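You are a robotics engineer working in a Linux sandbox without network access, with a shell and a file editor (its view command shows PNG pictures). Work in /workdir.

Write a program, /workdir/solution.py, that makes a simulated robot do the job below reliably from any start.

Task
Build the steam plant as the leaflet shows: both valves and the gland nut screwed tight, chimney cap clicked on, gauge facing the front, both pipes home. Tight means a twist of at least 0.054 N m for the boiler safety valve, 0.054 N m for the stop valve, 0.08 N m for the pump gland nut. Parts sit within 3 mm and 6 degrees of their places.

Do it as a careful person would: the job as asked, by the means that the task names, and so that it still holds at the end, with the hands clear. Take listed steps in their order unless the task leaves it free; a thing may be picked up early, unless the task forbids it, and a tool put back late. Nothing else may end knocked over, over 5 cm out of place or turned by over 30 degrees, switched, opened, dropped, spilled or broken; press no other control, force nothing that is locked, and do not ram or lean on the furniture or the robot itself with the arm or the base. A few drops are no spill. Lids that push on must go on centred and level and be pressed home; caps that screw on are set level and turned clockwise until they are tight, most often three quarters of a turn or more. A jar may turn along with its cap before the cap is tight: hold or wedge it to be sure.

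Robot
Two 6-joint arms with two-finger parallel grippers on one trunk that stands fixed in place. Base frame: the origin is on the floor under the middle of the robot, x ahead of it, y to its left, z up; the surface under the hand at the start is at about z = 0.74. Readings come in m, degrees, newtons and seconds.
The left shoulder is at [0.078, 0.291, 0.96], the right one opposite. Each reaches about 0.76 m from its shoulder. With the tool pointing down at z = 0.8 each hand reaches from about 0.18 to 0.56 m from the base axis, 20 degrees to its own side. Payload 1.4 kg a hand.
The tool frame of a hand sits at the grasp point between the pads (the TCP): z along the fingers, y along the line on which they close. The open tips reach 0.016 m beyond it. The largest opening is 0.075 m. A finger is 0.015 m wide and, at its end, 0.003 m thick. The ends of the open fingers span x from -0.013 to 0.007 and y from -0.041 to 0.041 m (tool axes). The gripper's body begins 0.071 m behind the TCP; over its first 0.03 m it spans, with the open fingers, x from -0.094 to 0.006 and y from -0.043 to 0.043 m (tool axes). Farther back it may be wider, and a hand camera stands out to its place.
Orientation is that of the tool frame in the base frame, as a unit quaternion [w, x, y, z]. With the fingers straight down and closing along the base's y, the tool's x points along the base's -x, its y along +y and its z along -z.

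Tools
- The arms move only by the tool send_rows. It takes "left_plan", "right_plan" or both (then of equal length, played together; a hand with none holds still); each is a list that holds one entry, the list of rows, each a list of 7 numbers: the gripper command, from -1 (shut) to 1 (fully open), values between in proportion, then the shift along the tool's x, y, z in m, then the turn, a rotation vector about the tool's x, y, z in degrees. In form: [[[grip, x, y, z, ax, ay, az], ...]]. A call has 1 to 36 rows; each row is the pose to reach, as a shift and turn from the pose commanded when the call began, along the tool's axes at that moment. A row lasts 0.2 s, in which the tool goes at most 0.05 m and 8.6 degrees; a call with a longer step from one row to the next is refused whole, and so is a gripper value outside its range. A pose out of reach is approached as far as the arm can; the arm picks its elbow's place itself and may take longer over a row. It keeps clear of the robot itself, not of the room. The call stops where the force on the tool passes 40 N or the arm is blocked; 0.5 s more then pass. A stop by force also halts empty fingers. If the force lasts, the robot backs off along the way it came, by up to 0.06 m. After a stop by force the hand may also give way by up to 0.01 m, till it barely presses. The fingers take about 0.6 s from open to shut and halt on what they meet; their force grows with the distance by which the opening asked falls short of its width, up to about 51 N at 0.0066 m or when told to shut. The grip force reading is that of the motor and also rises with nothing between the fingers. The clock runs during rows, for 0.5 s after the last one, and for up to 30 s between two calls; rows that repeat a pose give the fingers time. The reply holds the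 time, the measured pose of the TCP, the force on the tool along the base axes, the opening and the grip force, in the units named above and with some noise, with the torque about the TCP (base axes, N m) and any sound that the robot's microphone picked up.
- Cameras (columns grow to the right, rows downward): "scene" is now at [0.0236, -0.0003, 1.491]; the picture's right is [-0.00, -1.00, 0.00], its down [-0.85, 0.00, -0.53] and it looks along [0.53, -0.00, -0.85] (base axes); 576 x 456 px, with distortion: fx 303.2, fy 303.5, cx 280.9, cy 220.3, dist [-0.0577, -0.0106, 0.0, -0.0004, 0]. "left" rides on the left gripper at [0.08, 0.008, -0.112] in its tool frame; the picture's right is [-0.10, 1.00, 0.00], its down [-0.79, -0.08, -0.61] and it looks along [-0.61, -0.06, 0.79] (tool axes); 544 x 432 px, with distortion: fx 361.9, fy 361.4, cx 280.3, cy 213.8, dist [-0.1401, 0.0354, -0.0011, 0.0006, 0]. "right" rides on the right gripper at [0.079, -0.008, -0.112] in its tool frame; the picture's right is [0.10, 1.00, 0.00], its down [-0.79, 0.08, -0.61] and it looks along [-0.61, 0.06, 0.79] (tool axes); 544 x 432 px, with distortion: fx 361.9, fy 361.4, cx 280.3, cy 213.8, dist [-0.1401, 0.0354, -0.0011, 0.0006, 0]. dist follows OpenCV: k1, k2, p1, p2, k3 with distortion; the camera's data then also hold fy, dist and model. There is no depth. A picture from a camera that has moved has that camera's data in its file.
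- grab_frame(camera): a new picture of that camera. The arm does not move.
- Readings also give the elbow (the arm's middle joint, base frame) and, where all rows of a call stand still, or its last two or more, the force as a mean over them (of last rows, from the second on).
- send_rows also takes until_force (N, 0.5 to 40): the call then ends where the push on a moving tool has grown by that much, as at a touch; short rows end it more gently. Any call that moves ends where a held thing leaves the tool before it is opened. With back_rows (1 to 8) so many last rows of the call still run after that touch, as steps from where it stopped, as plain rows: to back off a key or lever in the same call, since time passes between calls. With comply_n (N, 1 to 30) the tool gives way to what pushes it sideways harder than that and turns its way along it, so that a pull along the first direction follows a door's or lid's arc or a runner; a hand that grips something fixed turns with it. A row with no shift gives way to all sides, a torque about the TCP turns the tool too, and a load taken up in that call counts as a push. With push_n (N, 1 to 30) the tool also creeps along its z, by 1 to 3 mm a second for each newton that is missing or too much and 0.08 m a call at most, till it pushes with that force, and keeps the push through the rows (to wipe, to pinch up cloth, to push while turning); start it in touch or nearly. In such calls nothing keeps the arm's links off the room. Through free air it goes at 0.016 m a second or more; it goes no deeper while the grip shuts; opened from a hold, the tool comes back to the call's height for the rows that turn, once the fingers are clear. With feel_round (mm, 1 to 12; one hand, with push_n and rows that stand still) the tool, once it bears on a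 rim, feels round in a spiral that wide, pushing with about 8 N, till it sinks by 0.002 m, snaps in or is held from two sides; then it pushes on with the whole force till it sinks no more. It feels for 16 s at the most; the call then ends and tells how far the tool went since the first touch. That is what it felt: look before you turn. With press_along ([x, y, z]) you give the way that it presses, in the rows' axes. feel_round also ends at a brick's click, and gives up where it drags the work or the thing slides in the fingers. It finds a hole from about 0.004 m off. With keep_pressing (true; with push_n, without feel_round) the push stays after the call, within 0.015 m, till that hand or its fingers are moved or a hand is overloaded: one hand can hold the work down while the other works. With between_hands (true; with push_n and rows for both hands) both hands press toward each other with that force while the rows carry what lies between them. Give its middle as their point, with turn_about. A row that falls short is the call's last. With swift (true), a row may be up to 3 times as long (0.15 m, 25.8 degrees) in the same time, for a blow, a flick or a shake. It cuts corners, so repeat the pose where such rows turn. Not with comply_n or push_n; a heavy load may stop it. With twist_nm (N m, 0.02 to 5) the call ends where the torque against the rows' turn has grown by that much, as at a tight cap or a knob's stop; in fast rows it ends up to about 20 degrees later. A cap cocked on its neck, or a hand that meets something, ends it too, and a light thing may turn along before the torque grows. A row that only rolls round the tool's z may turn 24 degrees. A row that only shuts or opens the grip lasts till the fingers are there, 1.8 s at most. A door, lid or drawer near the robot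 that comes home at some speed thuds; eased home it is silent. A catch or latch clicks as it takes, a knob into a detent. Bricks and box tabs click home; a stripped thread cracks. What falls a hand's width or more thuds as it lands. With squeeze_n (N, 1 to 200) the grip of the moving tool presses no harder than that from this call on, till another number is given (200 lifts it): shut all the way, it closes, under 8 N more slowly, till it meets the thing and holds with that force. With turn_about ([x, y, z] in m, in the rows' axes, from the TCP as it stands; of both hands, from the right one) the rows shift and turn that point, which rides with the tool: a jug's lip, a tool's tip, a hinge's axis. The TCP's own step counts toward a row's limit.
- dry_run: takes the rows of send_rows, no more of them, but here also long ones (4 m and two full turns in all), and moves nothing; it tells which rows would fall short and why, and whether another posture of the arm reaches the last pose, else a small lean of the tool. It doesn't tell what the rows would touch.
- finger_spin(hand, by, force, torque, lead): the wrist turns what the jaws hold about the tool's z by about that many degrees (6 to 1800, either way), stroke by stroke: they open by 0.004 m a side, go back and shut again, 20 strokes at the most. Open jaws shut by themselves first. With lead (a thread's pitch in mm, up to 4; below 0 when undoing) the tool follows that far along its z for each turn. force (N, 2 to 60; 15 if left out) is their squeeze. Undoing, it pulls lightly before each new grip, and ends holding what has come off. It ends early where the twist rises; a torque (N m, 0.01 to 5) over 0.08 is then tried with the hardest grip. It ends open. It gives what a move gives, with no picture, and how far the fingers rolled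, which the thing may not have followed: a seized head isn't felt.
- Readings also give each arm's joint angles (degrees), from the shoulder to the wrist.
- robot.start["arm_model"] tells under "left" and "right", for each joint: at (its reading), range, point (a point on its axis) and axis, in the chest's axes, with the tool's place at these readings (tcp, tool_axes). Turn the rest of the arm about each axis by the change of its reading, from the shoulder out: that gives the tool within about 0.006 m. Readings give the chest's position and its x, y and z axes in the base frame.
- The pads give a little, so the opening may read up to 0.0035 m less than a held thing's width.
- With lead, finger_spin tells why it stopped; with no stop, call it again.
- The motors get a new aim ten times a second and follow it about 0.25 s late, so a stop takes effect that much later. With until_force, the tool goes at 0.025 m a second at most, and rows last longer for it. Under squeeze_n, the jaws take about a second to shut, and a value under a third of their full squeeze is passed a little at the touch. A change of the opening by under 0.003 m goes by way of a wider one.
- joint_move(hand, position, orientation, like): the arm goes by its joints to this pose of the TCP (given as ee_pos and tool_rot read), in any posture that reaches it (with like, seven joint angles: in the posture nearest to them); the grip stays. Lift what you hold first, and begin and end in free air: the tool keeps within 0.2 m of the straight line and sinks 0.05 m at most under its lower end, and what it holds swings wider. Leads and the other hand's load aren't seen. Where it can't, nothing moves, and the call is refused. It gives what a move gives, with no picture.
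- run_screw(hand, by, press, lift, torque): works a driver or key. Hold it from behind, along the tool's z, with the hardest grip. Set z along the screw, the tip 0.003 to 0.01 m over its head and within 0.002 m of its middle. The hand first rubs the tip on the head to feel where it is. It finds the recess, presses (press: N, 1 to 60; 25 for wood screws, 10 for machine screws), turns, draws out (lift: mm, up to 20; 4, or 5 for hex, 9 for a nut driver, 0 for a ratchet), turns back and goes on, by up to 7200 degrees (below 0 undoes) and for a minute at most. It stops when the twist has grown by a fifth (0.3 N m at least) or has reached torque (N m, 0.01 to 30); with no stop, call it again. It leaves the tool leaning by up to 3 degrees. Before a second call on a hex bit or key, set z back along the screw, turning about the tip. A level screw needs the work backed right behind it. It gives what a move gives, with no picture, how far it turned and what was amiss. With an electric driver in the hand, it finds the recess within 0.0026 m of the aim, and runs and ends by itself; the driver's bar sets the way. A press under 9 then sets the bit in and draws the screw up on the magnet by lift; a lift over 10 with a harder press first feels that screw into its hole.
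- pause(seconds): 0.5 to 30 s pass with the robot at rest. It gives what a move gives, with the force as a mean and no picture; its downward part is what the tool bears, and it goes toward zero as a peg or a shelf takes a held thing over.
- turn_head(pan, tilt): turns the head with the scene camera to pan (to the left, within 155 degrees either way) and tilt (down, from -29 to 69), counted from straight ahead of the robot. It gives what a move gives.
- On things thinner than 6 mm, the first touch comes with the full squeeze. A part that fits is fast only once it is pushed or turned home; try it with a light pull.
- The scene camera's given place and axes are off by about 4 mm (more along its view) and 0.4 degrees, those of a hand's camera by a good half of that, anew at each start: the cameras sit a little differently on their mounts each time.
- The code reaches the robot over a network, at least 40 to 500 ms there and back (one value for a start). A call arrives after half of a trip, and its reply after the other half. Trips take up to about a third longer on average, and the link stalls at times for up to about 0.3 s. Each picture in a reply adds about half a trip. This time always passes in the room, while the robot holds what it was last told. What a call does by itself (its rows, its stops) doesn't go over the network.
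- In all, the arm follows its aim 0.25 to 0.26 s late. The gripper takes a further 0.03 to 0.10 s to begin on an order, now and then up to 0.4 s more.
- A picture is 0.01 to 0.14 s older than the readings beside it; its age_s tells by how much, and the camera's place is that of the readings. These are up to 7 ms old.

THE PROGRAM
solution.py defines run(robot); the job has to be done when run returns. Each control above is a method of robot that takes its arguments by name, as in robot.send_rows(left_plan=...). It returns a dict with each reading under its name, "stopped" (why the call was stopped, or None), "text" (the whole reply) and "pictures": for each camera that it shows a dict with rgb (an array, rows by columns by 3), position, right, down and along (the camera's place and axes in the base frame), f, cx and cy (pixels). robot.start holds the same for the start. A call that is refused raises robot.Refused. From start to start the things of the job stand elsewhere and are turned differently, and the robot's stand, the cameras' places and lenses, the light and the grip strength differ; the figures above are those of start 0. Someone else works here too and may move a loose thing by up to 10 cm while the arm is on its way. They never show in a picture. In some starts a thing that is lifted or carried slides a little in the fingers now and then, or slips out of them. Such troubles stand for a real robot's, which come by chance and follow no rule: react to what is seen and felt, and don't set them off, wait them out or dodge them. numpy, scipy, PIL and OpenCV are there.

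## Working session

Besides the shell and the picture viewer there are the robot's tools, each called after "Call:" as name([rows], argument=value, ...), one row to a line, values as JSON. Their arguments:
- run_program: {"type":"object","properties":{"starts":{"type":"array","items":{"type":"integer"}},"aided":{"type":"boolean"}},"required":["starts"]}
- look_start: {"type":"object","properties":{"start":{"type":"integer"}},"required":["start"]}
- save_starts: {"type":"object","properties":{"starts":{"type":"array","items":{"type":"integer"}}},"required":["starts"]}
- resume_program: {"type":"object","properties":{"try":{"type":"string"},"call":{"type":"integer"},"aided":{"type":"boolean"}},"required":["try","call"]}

Start 0 reads:
t: 0.0
left_ee_pos: [0.2958, 0.1547, 1.0104]
left_tool_rot: [0.0, 0.0, 1.0, -0.003]
left_contact_force: [0.3, -0.1, 0.4]
left_torque: [0.0, 0.0, 0.02]
left_finger_gap: 0.075
left_grip_force: 0.0
left_joint angles: [27.3, 9.7, 0.0, 87.1, 83.1, 89.8, 27.3]
left_elbow: [0.1169, 0.2701, 1.2199]
right_ee_pos: [0.2754, -0.444, 0.9901]
right_tool_rot: [0.001, 0.001, 1.0, -0.007]
right_contact_force: [-0.4, 0.1, 0.2]
right_torque: [-0.01, -0.01, 0.0]
right_finger_gap: 0.075
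right_grip_force: 0.0
right_joint angles: [-28.7, 4.9, 0.0, 97.2, 77.4, 90.6, -28.6]
right_elbow: [0.097, -0.32, 1.223]
chest position: [-0.0001, -0.0001, 0.96]
chest axes: [[1.0, 0.0004, 0.0], [-0.0004, 1.0, 0.0], [0.0, 0.0, 1.0]]
head pan, tilt: [-0.3, 57.9]
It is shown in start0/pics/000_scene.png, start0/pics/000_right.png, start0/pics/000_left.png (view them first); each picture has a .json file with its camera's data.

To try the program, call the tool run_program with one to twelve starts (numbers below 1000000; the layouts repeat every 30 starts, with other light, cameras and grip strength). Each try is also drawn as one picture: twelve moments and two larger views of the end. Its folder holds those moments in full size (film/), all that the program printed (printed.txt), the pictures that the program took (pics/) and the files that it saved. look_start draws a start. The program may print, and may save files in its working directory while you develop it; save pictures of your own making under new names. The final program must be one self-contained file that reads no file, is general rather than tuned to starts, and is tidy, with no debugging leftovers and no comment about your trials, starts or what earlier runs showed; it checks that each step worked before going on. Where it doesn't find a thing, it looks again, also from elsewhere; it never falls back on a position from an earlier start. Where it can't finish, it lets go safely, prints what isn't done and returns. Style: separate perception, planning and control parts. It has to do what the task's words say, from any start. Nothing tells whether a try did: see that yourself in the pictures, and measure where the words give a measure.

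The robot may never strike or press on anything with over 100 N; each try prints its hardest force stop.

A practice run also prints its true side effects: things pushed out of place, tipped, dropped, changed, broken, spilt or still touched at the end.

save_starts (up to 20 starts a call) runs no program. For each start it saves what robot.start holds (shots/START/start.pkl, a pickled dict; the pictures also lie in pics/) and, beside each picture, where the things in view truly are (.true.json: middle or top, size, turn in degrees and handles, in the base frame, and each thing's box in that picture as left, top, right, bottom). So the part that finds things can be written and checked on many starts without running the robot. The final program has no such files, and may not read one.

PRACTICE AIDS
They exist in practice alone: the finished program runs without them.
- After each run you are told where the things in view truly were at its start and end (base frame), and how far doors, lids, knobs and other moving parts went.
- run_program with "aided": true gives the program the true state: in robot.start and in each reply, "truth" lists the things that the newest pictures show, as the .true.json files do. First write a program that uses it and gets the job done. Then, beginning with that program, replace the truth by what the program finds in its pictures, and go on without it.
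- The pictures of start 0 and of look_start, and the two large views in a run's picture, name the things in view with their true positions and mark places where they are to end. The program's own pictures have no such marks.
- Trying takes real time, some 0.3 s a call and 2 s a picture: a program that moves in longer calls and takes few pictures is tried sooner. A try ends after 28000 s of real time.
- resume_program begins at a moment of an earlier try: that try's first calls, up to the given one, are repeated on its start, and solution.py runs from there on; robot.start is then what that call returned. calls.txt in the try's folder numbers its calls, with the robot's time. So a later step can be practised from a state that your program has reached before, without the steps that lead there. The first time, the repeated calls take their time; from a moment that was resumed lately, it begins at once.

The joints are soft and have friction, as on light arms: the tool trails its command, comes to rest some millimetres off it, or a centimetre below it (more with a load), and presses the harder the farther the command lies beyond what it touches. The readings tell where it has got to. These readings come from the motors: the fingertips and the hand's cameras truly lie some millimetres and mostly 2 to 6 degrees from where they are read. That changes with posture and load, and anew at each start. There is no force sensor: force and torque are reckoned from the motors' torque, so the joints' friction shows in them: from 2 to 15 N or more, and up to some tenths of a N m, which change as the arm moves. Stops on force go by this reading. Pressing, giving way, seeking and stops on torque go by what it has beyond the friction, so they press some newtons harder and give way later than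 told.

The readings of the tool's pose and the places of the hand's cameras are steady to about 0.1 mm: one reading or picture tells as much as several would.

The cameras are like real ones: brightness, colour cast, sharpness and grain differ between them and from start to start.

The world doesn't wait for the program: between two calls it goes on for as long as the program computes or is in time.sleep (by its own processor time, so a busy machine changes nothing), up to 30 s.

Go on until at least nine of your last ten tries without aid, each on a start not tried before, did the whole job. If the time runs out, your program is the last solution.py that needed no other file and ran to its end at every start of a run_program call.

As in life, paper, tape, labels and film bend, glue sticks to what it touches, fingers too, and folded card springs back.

```bash
cd /workdir; ls -laR . | head -50; nproc; free -g; python3 -V; python3 -c "import cv2, scipy, numpy; print(cv2.__version__, scipy.__version__, numpy.__version__)"; pip list 2>/dev/null
```

```text
.:
total 16
drwxr-xr-x  4 agent agent 4096 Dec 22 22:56 .
drwxr-xr-x 22 root  root  4096 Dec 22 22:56 ..
drwxr-xr-x  2 agent agent 4096 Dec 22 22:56 pics
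drwxr-xr-x  3 agent agent 4096 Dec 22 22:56 start0

./pics:
total 8
drwxr-xr-x 2 agent agent 4096 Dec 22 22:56 .
drwxr-xr-x 4 agent agent 4096 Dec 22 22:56 ..

./start0:
total 12
drwxr-xr-x 3 agent agent 4096 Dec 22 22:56 .
drwxr-xr-x 4 agent agent 4096 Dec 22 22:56 ..
drwxr-xr-x 2 agent agent 4096 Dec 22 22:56 pics

./start0/pics:
total 1144
drwxr-xr-x 2 agent agent   4096 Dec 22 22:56 .
drwxr-xr-x 3 agent agent   4096 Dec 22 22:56 ..
-rw-r--r-- 1 agent agent    278 Jan  1  1970 000_left.json
-rw-r--r-- 1 agent agent 378760 Jan  1  1970 000_left.png
-rw-r--r-- 1 agent agent    278 Jan  1  1970 000_right.json
-rw-r--r-- 1 agent agent 335139 Jan  1  1970 000_right.png
-rw-r--r-- 1 agent agent    273 Jan  1  1970 000_scene.json
-rw-r--r-- 1 agent agent 431818 Jan  1  1970 000_scene.png
2
               total        used        free      shared  buff/cache   available
Mem:               3           0           3           0           0           3
Swap:              0           0           0
Python 3.13.15
4.12.0 1.16.1 2.3.5
```

View /workdir/start0/pics/000_scene.png

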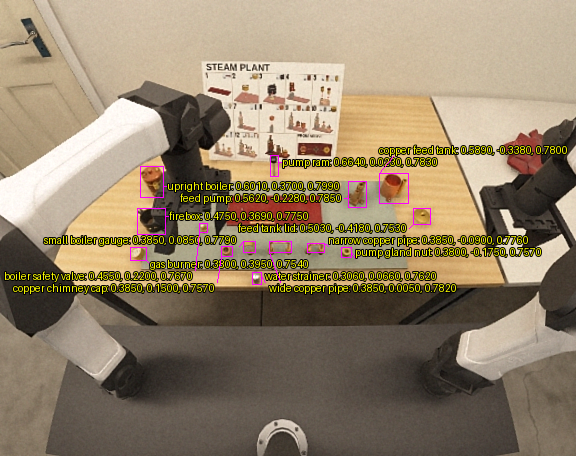

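View /workdir/start0/pics/000_left.png

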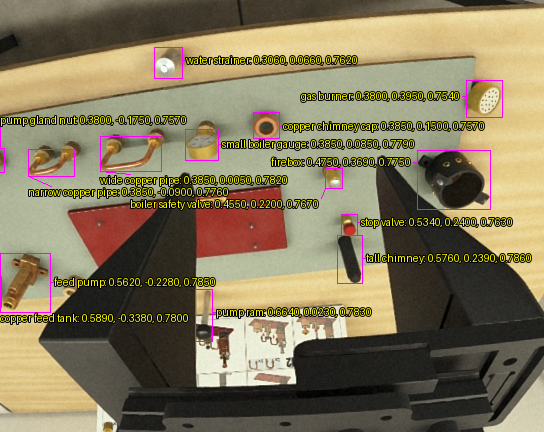

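View /workdir/start0/pics/000_right.png

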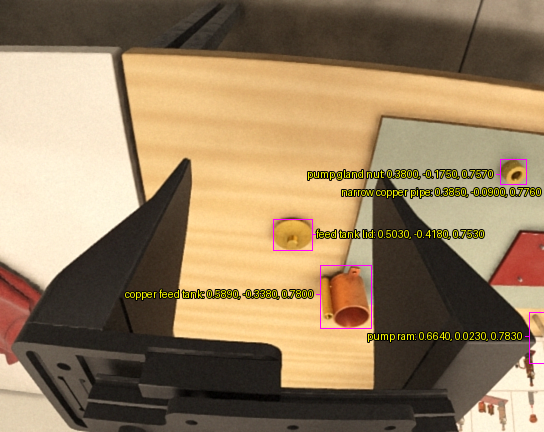

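Call:
save_starts(starts=[0,1,2,3,4,5,6,7,8,9,10,11,12,13,14,15,16,17,18,19])

```text
shots/0: start.pkl, pics/000_scene.true.json, pics/000_right.true.json, pics/000_left.true.json
shots/1: start.pkl, pics/000_scene.true.json, pics/000_right.true.json, pics/000_left.true.json
shots/2: start.pkl, pics/000_scene.true.json, pics/000_right.true.json, pics/000_left.true.json
shots/3: start.pkl, pics/000_scene.true.json, pics/000_right.true.json, pics/000_left.true.json
shots/4: start.pkl, pics/000_scene.true.json, pics/000_right.true.json, pics/000_left.true.json
shots/5: start.pkl, pics/000_scene.true.json, pics/000_right.true.json, pics/000_left.true.json
shots/6: start.pkl, pics/000_scene.true.json, pics/000_right.true.json, pics/000_left.true.json
shots/7: start.pkl, pics/000_scene.true.json, pics/000_right.true.json, pics/000_left.true.json
shots/8: start.pkl, pics/000_scene.true.json, pics/000_right.true.json, pics/000_left.true.json
shots/9: start.pkl, pics/000_scene.true.json, pics/000_right.true.json, pics/000_left.true.json
shots/10: start.pkl, pics/000_scene.true.json, pics/000_right.true.json, pics/000_left.true.json
shots/11: start.pkl, pics/000_scene.true.json, pics/000_right.true.json, pics/000_left.true.json
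shots/12: start.pkl, pics/000_scene.true.json, pics/000_right.true.json, pics/000_left.true.json
shots/13: start.pkl, pics/000_scene.true.json, pics/000_right.true.json, pics/000_left.true.json
shots/14: start.pkl, pics/000_scene.true.json, pics/000_right.true.json, pics/000_left.true.json
shots/15: start.pkl, pics/000_scene.true.json, pics/000_right.true.json, pics/000_left.true.json
shots/16: start.pkl, pics/000_scene.true.json, pics/000_right.true.json, pics/000_left.true.json
shots/17: start.pkl, pics/000_scene.true.json, pics/000_right.true.json, pics/000_left.true.json
shots/18: start.pkl, pics/000_scene.true.json, pics/000_right.true.json, pics/000_left.true.json
shots/19: start.pkl, pics/000_scene.true.json, pics/000_right.true.json, pics/000_left.true.json
```

```bash
cd /workdir; cat start0/pics/*.json; ls -R shots | head -40
```

```text
{"position": [0.2167, 0.1624, 1.1223], "right": [0.0986, 0.9951, -0.0021], "down": [0.786, -0.0766, 0.6135], "along": [0.6103, -0.0622, -0.7898], "f": 361.9, "cx": 280.3, "cy": 213.8, "fy": 361.4, "dist": [-0.1401, 0.0354, -0.0011, 0.0006, 0], "model": "radial", "age_s": 0.048}{"position": [0.1945, -0.4494, 1.103], "right": [-0.0945, 0.9955, -0.0113], "down": [0.7856, 0.0815, 0.6133], "along": [0.6114, 0.0491, -0.7897], "f": 361.9, "cx": 280.3, "cy": 213.8, "fy": 361.4, "dist": [-0.1401, 0.0354, -0.0011, 0.0006, 0], "model": "radial", "age_s": 0.045}{"position": [0.0236, -0.0003, 1.491], "right": [-0.0042, -1.0, 0.0], "down": [-0.8474, 0.0036, -0.5309], "along": [0.5309, -0.0022, -0.8474], "f": 303.2, "cx": 280.9, "cy": 220.3, "fy": 303.5, "dist": [-0.0577, -0.0106, 0.0, -0.0004, 0], "model": "radial", "age_s": 0.022}shots:
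0
1
10
11
12
13
14
15
16
17
18
19
2
3
4
5
6
7
8
9

shots/0:
pics
start.pkl

shots/0/pics:
000_left.json
000_left.png
000_left.true.json
000_right.json
000_right.png
000_right.true.json
000_scene.json
000_scene.png
000_scene.true.json

shots/1:
pics
start.pkl
```

```bash
cd /workdir; cat shots/0/pics/000_scene.true.json | python3 -m json.tool --compact; echo; python3 -c "
import pickle
s=pickle.load(open('shots/0/start.pkl','rb'))
for k,v in s.items():
    if k=='pictures':
        for c,p in v.items(): print(c,{a:(b if a!='rgb' else b.shape) for a,b in p.items()})
    else: print(k,v)
"
python3 -c "
import cv2
im=cv2.imread('shots/0/pics/000_scene.png')
cv2.imwrite('/tmp/a.png',cv2.resize(im[50:300,120:450],None,fx=4,fy=4,interpolation=cv2.INTER_CUBIC))
"
```

```text
{"time_s":0.0,"things":[{"name":"gas burner","centre":[0.38,0.395,0.754],"size":[0.034,0.034,0.018],"yaw":16.0,"tilt":18,"foot_top_z":[0.739,0.769],"box":[130,247,146,260]},{"name":"firebox","centre":[0.475,0.369,0.775],"size":[0.057,0.086,0.052],"yaw":-29.0,"tilt":0,"foot_top_z":[0.749,0.801],"box":[137,208,165,234]},{"name":"upright boiler","centre":[0.601,0.37,0.799],"size":[0.072,0.086,0.1],"yaw":-64.0,"tilt":0,"foot_top_z":[0.749,0.849],"box":[140,166,163,197]},{"name":"tall chimney","centre":[0.576,0.239,0.786],"size":[0.019,0.019,0.074],"yaw":-175.0,"tilt":0,"foot_top_z":[0.749,0.823]},{"name":"small boiler gauge","centre":[0.385,0.085,0.779],"size":[0.032,0.014,0.055],"yaw":-90.0,"tilt":0,"foot_top_z":[0.752,0.807],"box":[243,241,255,252]},{"name":"feed pump","centre":[0.562,-0.228,0.785],"size":[0.054,0.052,0.073],"yaw":144.0,"tilt":0,"foot_top_z":[0.749,0.822],"box":[348,181,366,207]},{"name":"pump ram","centre":[0.664,0.023,0.783],"size":[0.024,0.024,0.086],"yaw":2.0,"tilt":0,"foot_top_z":[0.74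,0.826],"box":[270,155,278,176]},{"name":"copper feed tank","centre":[0.589,-0.338,0.78],"size":[0.065,0.078,0.062],"yaw":82.0,"tilt":0,"foot_top_z":[0.749,0.811],"box":[379,173,408,203]},{"name":"water strainer","centre":[0.306,0.066,0.762],"size":[0.018,0.018,0.044],"yaw":-92.0,"tilt":0,"foot_top_z":[0.74,0.784],"box":[252,272,261,284]},{"name":"feed tank lid","centre":[0.503,-0.418,0.753],"size":[0.05,0.05,0.027],"yaw":-87.0,"tilt":0,"foot_top_z":[0.74,0.767],"box":[413,208,430,224]},{"name":"wide copper pipe","centre":[0.385,0.005,0.782],"size":[0.061,0.011,0.061],"yaw":-90.0,"tilt":0,"foot_top_z":[0.752,0.813],"box":[269,241,291,252]},{"name":"narrow copper pipe","centre":[0.385,-0.09,0.776],"size":[0.047,0.011,0.049],"yaw":-90.0,"tilt":0,"foot_top_z":[0.752,0.801],"box":[307,243,324,252]},{"name":"boiler safety valve","centre":[0.455,0.22,0.767],"size":[0.017,0.016,0.031],"yaw":-90.0,"tilt":0,"foot_top_z":[0.752,0.783],"box":[199,223,207,232]},{"name":"stop valve","centre":[0.534,0.24,0.763],"size":[0.016,0.016,0.029],"yaw":108.0,"tilt":0,"foot_top_z":[0.749,0.778]},{"name":"copper chimney cap","centre":[0.385,0.15,0.757],"size":[0.028,0.028,0.016],"yaw":-90.0,"tilt":0,"foot_top_z":[0.749,0.765],"box":[221,246,232,256]},{"name":"pump gland nut","centre":[0.38,-0.175,0.757],"size":[0.024,0.024,0.016],"yaw":-90.0,"tilt":0,"foot_top_z":[0.749,0.765],"box":[341,247,351,257]}]}

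stopped None
text t: 0.0
left_ee_pos: [0.2958, 0.1547, 1.0104]
left_tool_rot: [0.0, 0.0, 1.0, -0.003]
left_contact_force: [0.3, -0.1, 0.4]
left_torque: [0.0, 0.0, 0.02]
left_finger_gap: 0.075
left_grip_force: 0.0
left_joint angles: [27.3, 9.7, 0.0, 87.1, 83.1, 89.8, 27.3]
left_elbow: [0.1169, 0.2701, 1.2199]
right_ee_pos: [0.2754, -0.444, 0.9901]
right_tool_rot: [0.001, 0.001, 1.0, -0.007]
right_contact_force: [-0.4, 0.1, 0.2]
right_torque: [-0.01, -0.01, 0.0]
right_finger_gap: 0.075
right_grip_force: 0.0
right_joint angles: [-28.7, 4.9, 0.0, 97.2, 77.4, 90.6, -28.6]
right_elbow: [0.097, -0.32, 1.223]
chest position: [-0.0001, -0.0001, 0.96]
chest axes: [[1.0, 0.0004, 0.0], [-0.0004, 1.0, 0.0], [0.0, 0.0, 1.0]]
head pan, tilt: [-0.3, 57.9]
t 0.0
left_ee_pos [0.2958, 0.1547, 1.0104]
left_tool_rot [0.0, 0.0, 1.0, -0.003]
left_contact_force [0.3, -0.1, 0.4]
left_torque [0.0, 0.0, 0.02]
left_finger_gap 0.075
left_grip_force 0.0
left_joint angles [27.3, 9.7, 0.0, 87.1, 83.1, 89.8, 27.3]
left_elbow [0.1169, 0.2701, 1.2199]
right_ee_pos [0.2754, -0.444, 0.9901]
right_tool_rot [0.001, 0.001, 1.0, -0.007]
right_contact_force [-0.4, 0.1, 0.2]
right_torque [-0.01, -0.01, 0.0]
right_finger_gap 0.075
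right_grip_force 0.0
right_joint angles [-28.7, 4.9, 0.0, 97.2, 77.4, 90.6, -28.6]
right_elbow [0.097, -0.32, 1.223]
chest position [-0.0001, -0.0001, 0.96]
chest axes [[1.0, 0.0004, 0.0], [-0.0004, 1.0, 0.0], [0.0, 0.0, 1.0]]
head pan, tilt [-0.3, 57.9]
scene {'position': array([ 2.360e-02, -3.000e-04,  1.491e+00]), 'right': array([-0.0042, -1.    ,  0.    ]), 'down': array([-0.8474,  0.0036, -0.5309]), 'along': array([ 0.5309, -0.0022, -0.8474]), 'f': 303.2, 'cx': 280.9, 'cy': 220.3, 'fy': 303.5, 'dist': array([-0.0577, -0.0106,  0.    , -0.0004,  0.    ]), 'model': 'radial', 'age_s': 0.022, 'rgb': (456, 576, 3)}
right {'position': array([ 0.1945, -0.4494,  1.103 ]), 'right': array([-0.0945,  0.9955, -0.0113]), 'down': array([0.7856, 0.0815, 0.6133]), 'along': array([ 0.6114,  0.0491, -0.7897]), 'f': 361.9, 'cx': 280.3, 'cy': 213.8, 'fy': 361.4, 'dist': array([-0.1401,  0.0354, -0.0011,  0.0006,  0.    ]), 'model': 'radial', 'age_s': 0.045, 'rgb': (432, 544, 3)}
left {'position': array([0.2167, 0.1624, 1.1223]), 'right': array([ 0.0986,  0.9951, -0.0021]), 'down': array([ 0.786 , -0.0766,  0.6135]), 'along': array([ 0.6103, -0.0622, -0.7898]), 'f': 361.9, 'cx': 280.3, 'cy': 213.8, 'fy': 361.4, 'dist': array([-0.1401,  0.0354, -0.0011,  0.0006,  0.    ]), 'model': 'radial', 'age_s': 0.048, 'rgb': (432, 544, 3)}
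arm_model {'left': {'at': [27.32, 9.67, 0.0, 87.1, 83.05, 89.76, 27.3], 'range': [[-148.0, 173.0], [-88.0, 118.0], [0.0, 0.0], [2.0, 175.0], [-88.0, 88.0], [2.0, 178.0], [-118.0, 118.0]], 'point': [[0.06, 0.3, -0.0409], [0.0778, 0.2908, 0.0], [0.0778, 0.2908, 0.0], [0.1172, 0.2704, 0.2602], [0.3396, 0.1555, 0.2909], [0.3749, 0.1373, 0.217], [0.3399, 0.1553, 0.1816]], 'axis': [[0.0, 0.0, -1.0], [0.4589, 0.8885, 0.0], [0.0, 0.0, 0.0], [0.4589, 0.8885, 0.0], [0.4589, 0.8885, 0.0], [0.8885, -0.4589, 0.0029], [-0.0006, 0.0051, 1.0]], 'slides': [False, False, False, False, False, False, False], 'tcp': [0.2959, 0.1546, 0.0506], 'tool_axes': [[-1.0, 0.0003, -0.0006], [0.0003, 1.0, -0.0051], [0.0006, -0.0051, -1.0]]}, 'right': {'at': [-28.68, 4.87, 0.0, 97.21, 77.44, 90.64, -28.56], 'range': [[-148.0, 173.0], [-88.0, 118.0], [0.0, 0.0], [2.0, 175.0], [-88.0, 88.0], [2.0, 178.0], [-118.0, 118.0]], 'point': [[0.06, -0.3, -0.0409], [0.0776, -0.3096, 0.0], [0.0776, -0.3096, 0.0], [0.0972, -0.3203, 0.263], [0.3184, -0.4413, 0.2705], [0.3536, -0.4606, 0.1968], [0.319, -0.4422, 0.1612]], 'axis': [[0.0, 0.0, 1.0], [0.48, 0.8773, 0.0], [0.0, 0.0, 0.0], [0.48, 0.8773, 0.0], [0.48, 0.8773, 0.0], [-0.8773, 0.48, -0.0085], [0.0021, -0.0139, -0.9999]], 'slides': [False, False, False, False, False, False, False], 'tcp': [0.2753, -0.4439, 0.0301], 'tool_axes': [[-1.0, 0.0022, -0.0021], [0.0022, 0.9999, -0.0139], [0.0021, -0.0139, -0.9999]]}}
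```

View /tmp/a.png

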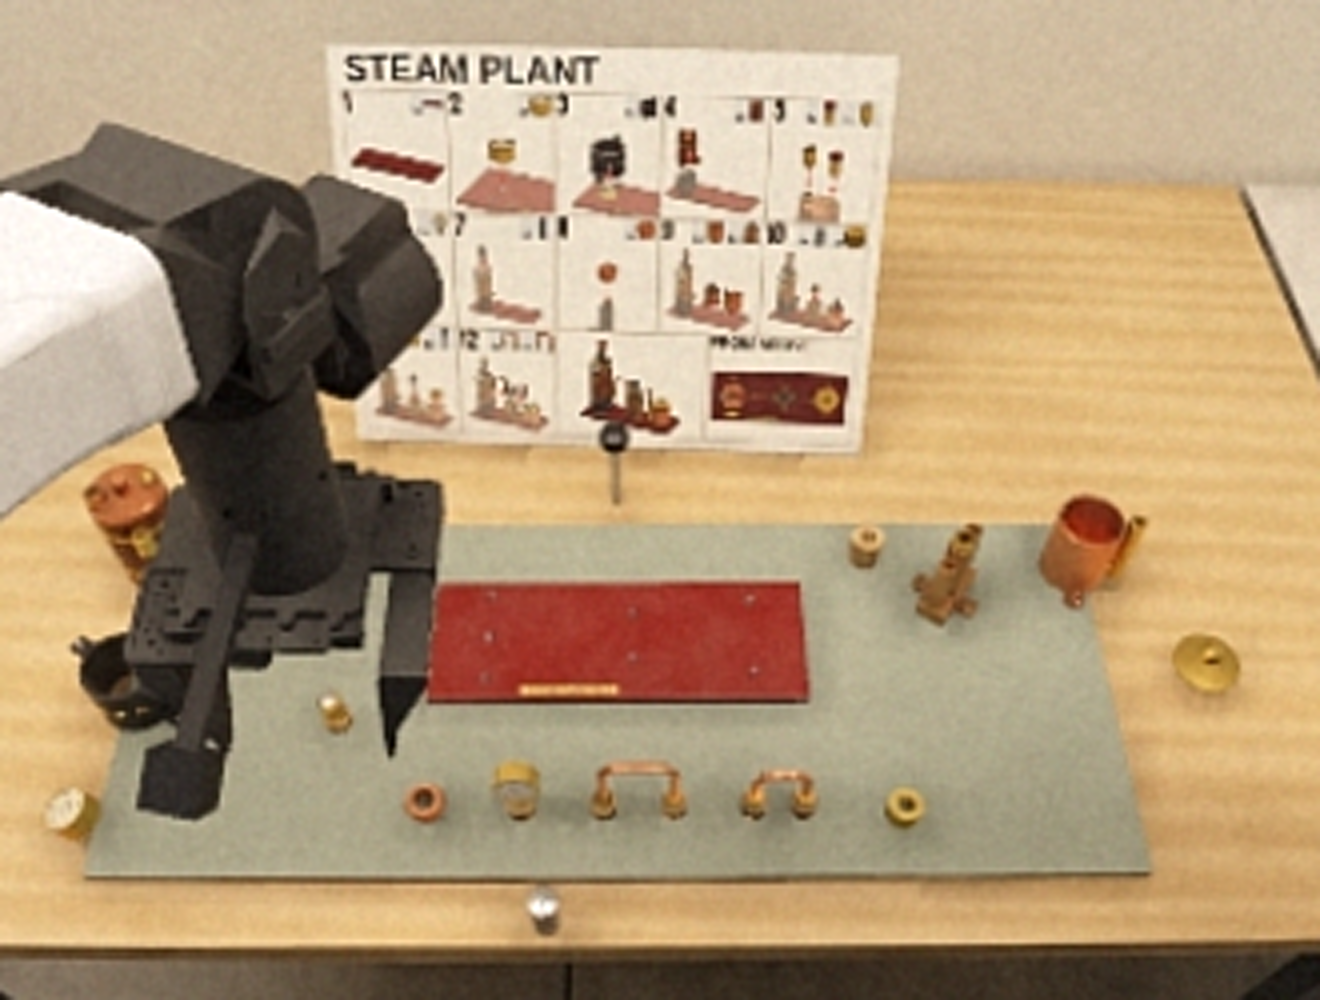

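Call:
look_start(start=1)

```text
t: 0.0
left_ee_pos: [0.3071, 0.1304, 1.0116]
left_tool_rot: [0.003, 0.002, 1.0, -0.005]
left_contact_force: [-0.1, 0.0, 0.2]
left_torque: [-0.01, 0.01, 0.0]
left_finger_gap: 0.0751
left_grip_force: 0.1
left_joint angles: [30.0, 14.3, 0.0, 81.2, 84.0, 89.6, 29.9]
left_elbow: [0.1338, 0.2569, 1.216]
right_ee_pos: [0.2926, -0.159, 1.0232]
right_tool_rot: [0.0, -0.002, 1.0, 0.003]
right_contact_force: [0.5, 0.0, -0.5]
right_torque: [-0.03, -0.04, -0.03]
right_finger_gap: 0.0751
right_grip_force: 0.0
right_joint angles: [26.8, 9.0, 0.0, 84.9, 85.9, 89.7, 26.7]
right_elbow: [0.1149, -0.2721, 1.221]
chest position: [0.0, 0.0002, 0.96]
chest axes: [[1.0, 0.0004, 0.0], [-0.0004, 1.0, 0.0], [0.0, 0.0, 1.0]]
head pan, tilt: [-4.5, 56.8]
pictures: runs/002_start1/pics/000_scene.png, runs/002_start1/pics/000_right.png, runs/002_start1/pics/000_left.png
```

View /workdir/runs/002_start1/pics/000_scene.png

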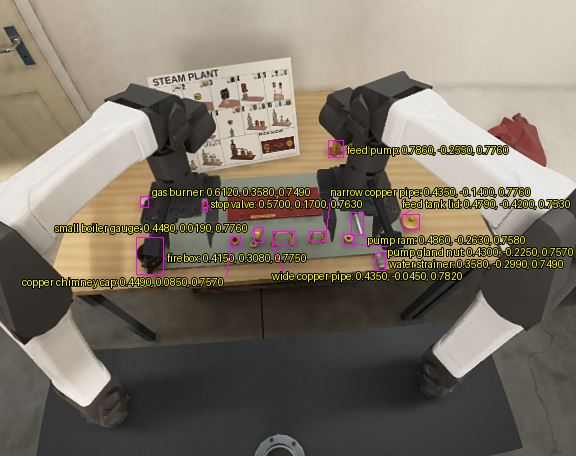

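Call:
save_starts(starts=[20,21,22,23,24,25,26,27,28,29,30,31,32,33,34,35,36,37,38,39])

```text
shots/20: start.pkl, pics/000_scene.true.json, pics/000_right.true.json, pics/000_left.true.json
shots/21: start.pkl, pics/000_scene.true.json, pics/000_right.true.json, pics/000_left.true.json
shots/22: start.pkl, pics/000_scene.true.json, pics/000_right.true.json, pics/000_left.true.json
shots/23: start.pkl, pics/000_scene.true.json, pics/000_right.true.json, pics/000_left.true.json
shots/24: start.pkl, pics/000_scene.true.json, pics/000_right.true.json, pics/000_left.true.json
shots/25: start.pkl, pics/000_scene.true.json, pics/000_right.true.json, pics/000_left.true.json
shots/26: start.pkl, pics/000_scene.true.json, pics/000_right.true.json, pics/000_left.true.json
shots/27: start.pkl, pics/000_scene.true.json, pics/000_right.true.json, pics/000_left.true.json
shots/28: start.pkl, pics/000_scene.true.json, pics/000_right.true.json, pics/000_left.true.json
shots/29: start.pkl, pics/000_scene.true.json, pics/000_right.true.json, pics/000_left.true.json
shots/30: start.pkl, pics/000_scene.true.json, pics/000_right.true.json, pics/000_left.true.json
shots/31: start.pkl, pics/000_scene.true.json, pics/000_right.true.json, pics/000_left.true.json
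shots/32: start.pkl, pics/000_scene.true.json, pics/000_right.true.json, pics/000_left.true.json
shots/33: start.pkl, pics/000_scene.true.json, pics/000_right.true.json, pics/000_left.true.json
shots/34: start.pkl, pics/000_scene.true.json, pics/000_right.true.json, pics/000_left.true.json
shots/35: start.pkl, pics/000_scene.true.json, pics/000_right.true.json, pics/000_left.true.json
shots/36: start.pkl, pics/000_scene.true.json, pics/000_right.true.json, pics/000_left.true.json
shots/37: start.pkl, pics/000_scene.true.json, pics/000_right.true.json, pics/000_left.true.json
shots/38: start.pkl, pics/000_scene.true.json, pics/000_right.true.json, pics/000_left.true.json
shots/39: start.pkl, pics/000_scene.true.json, pics/000_right.true.json, pics/000_left.true.json
```

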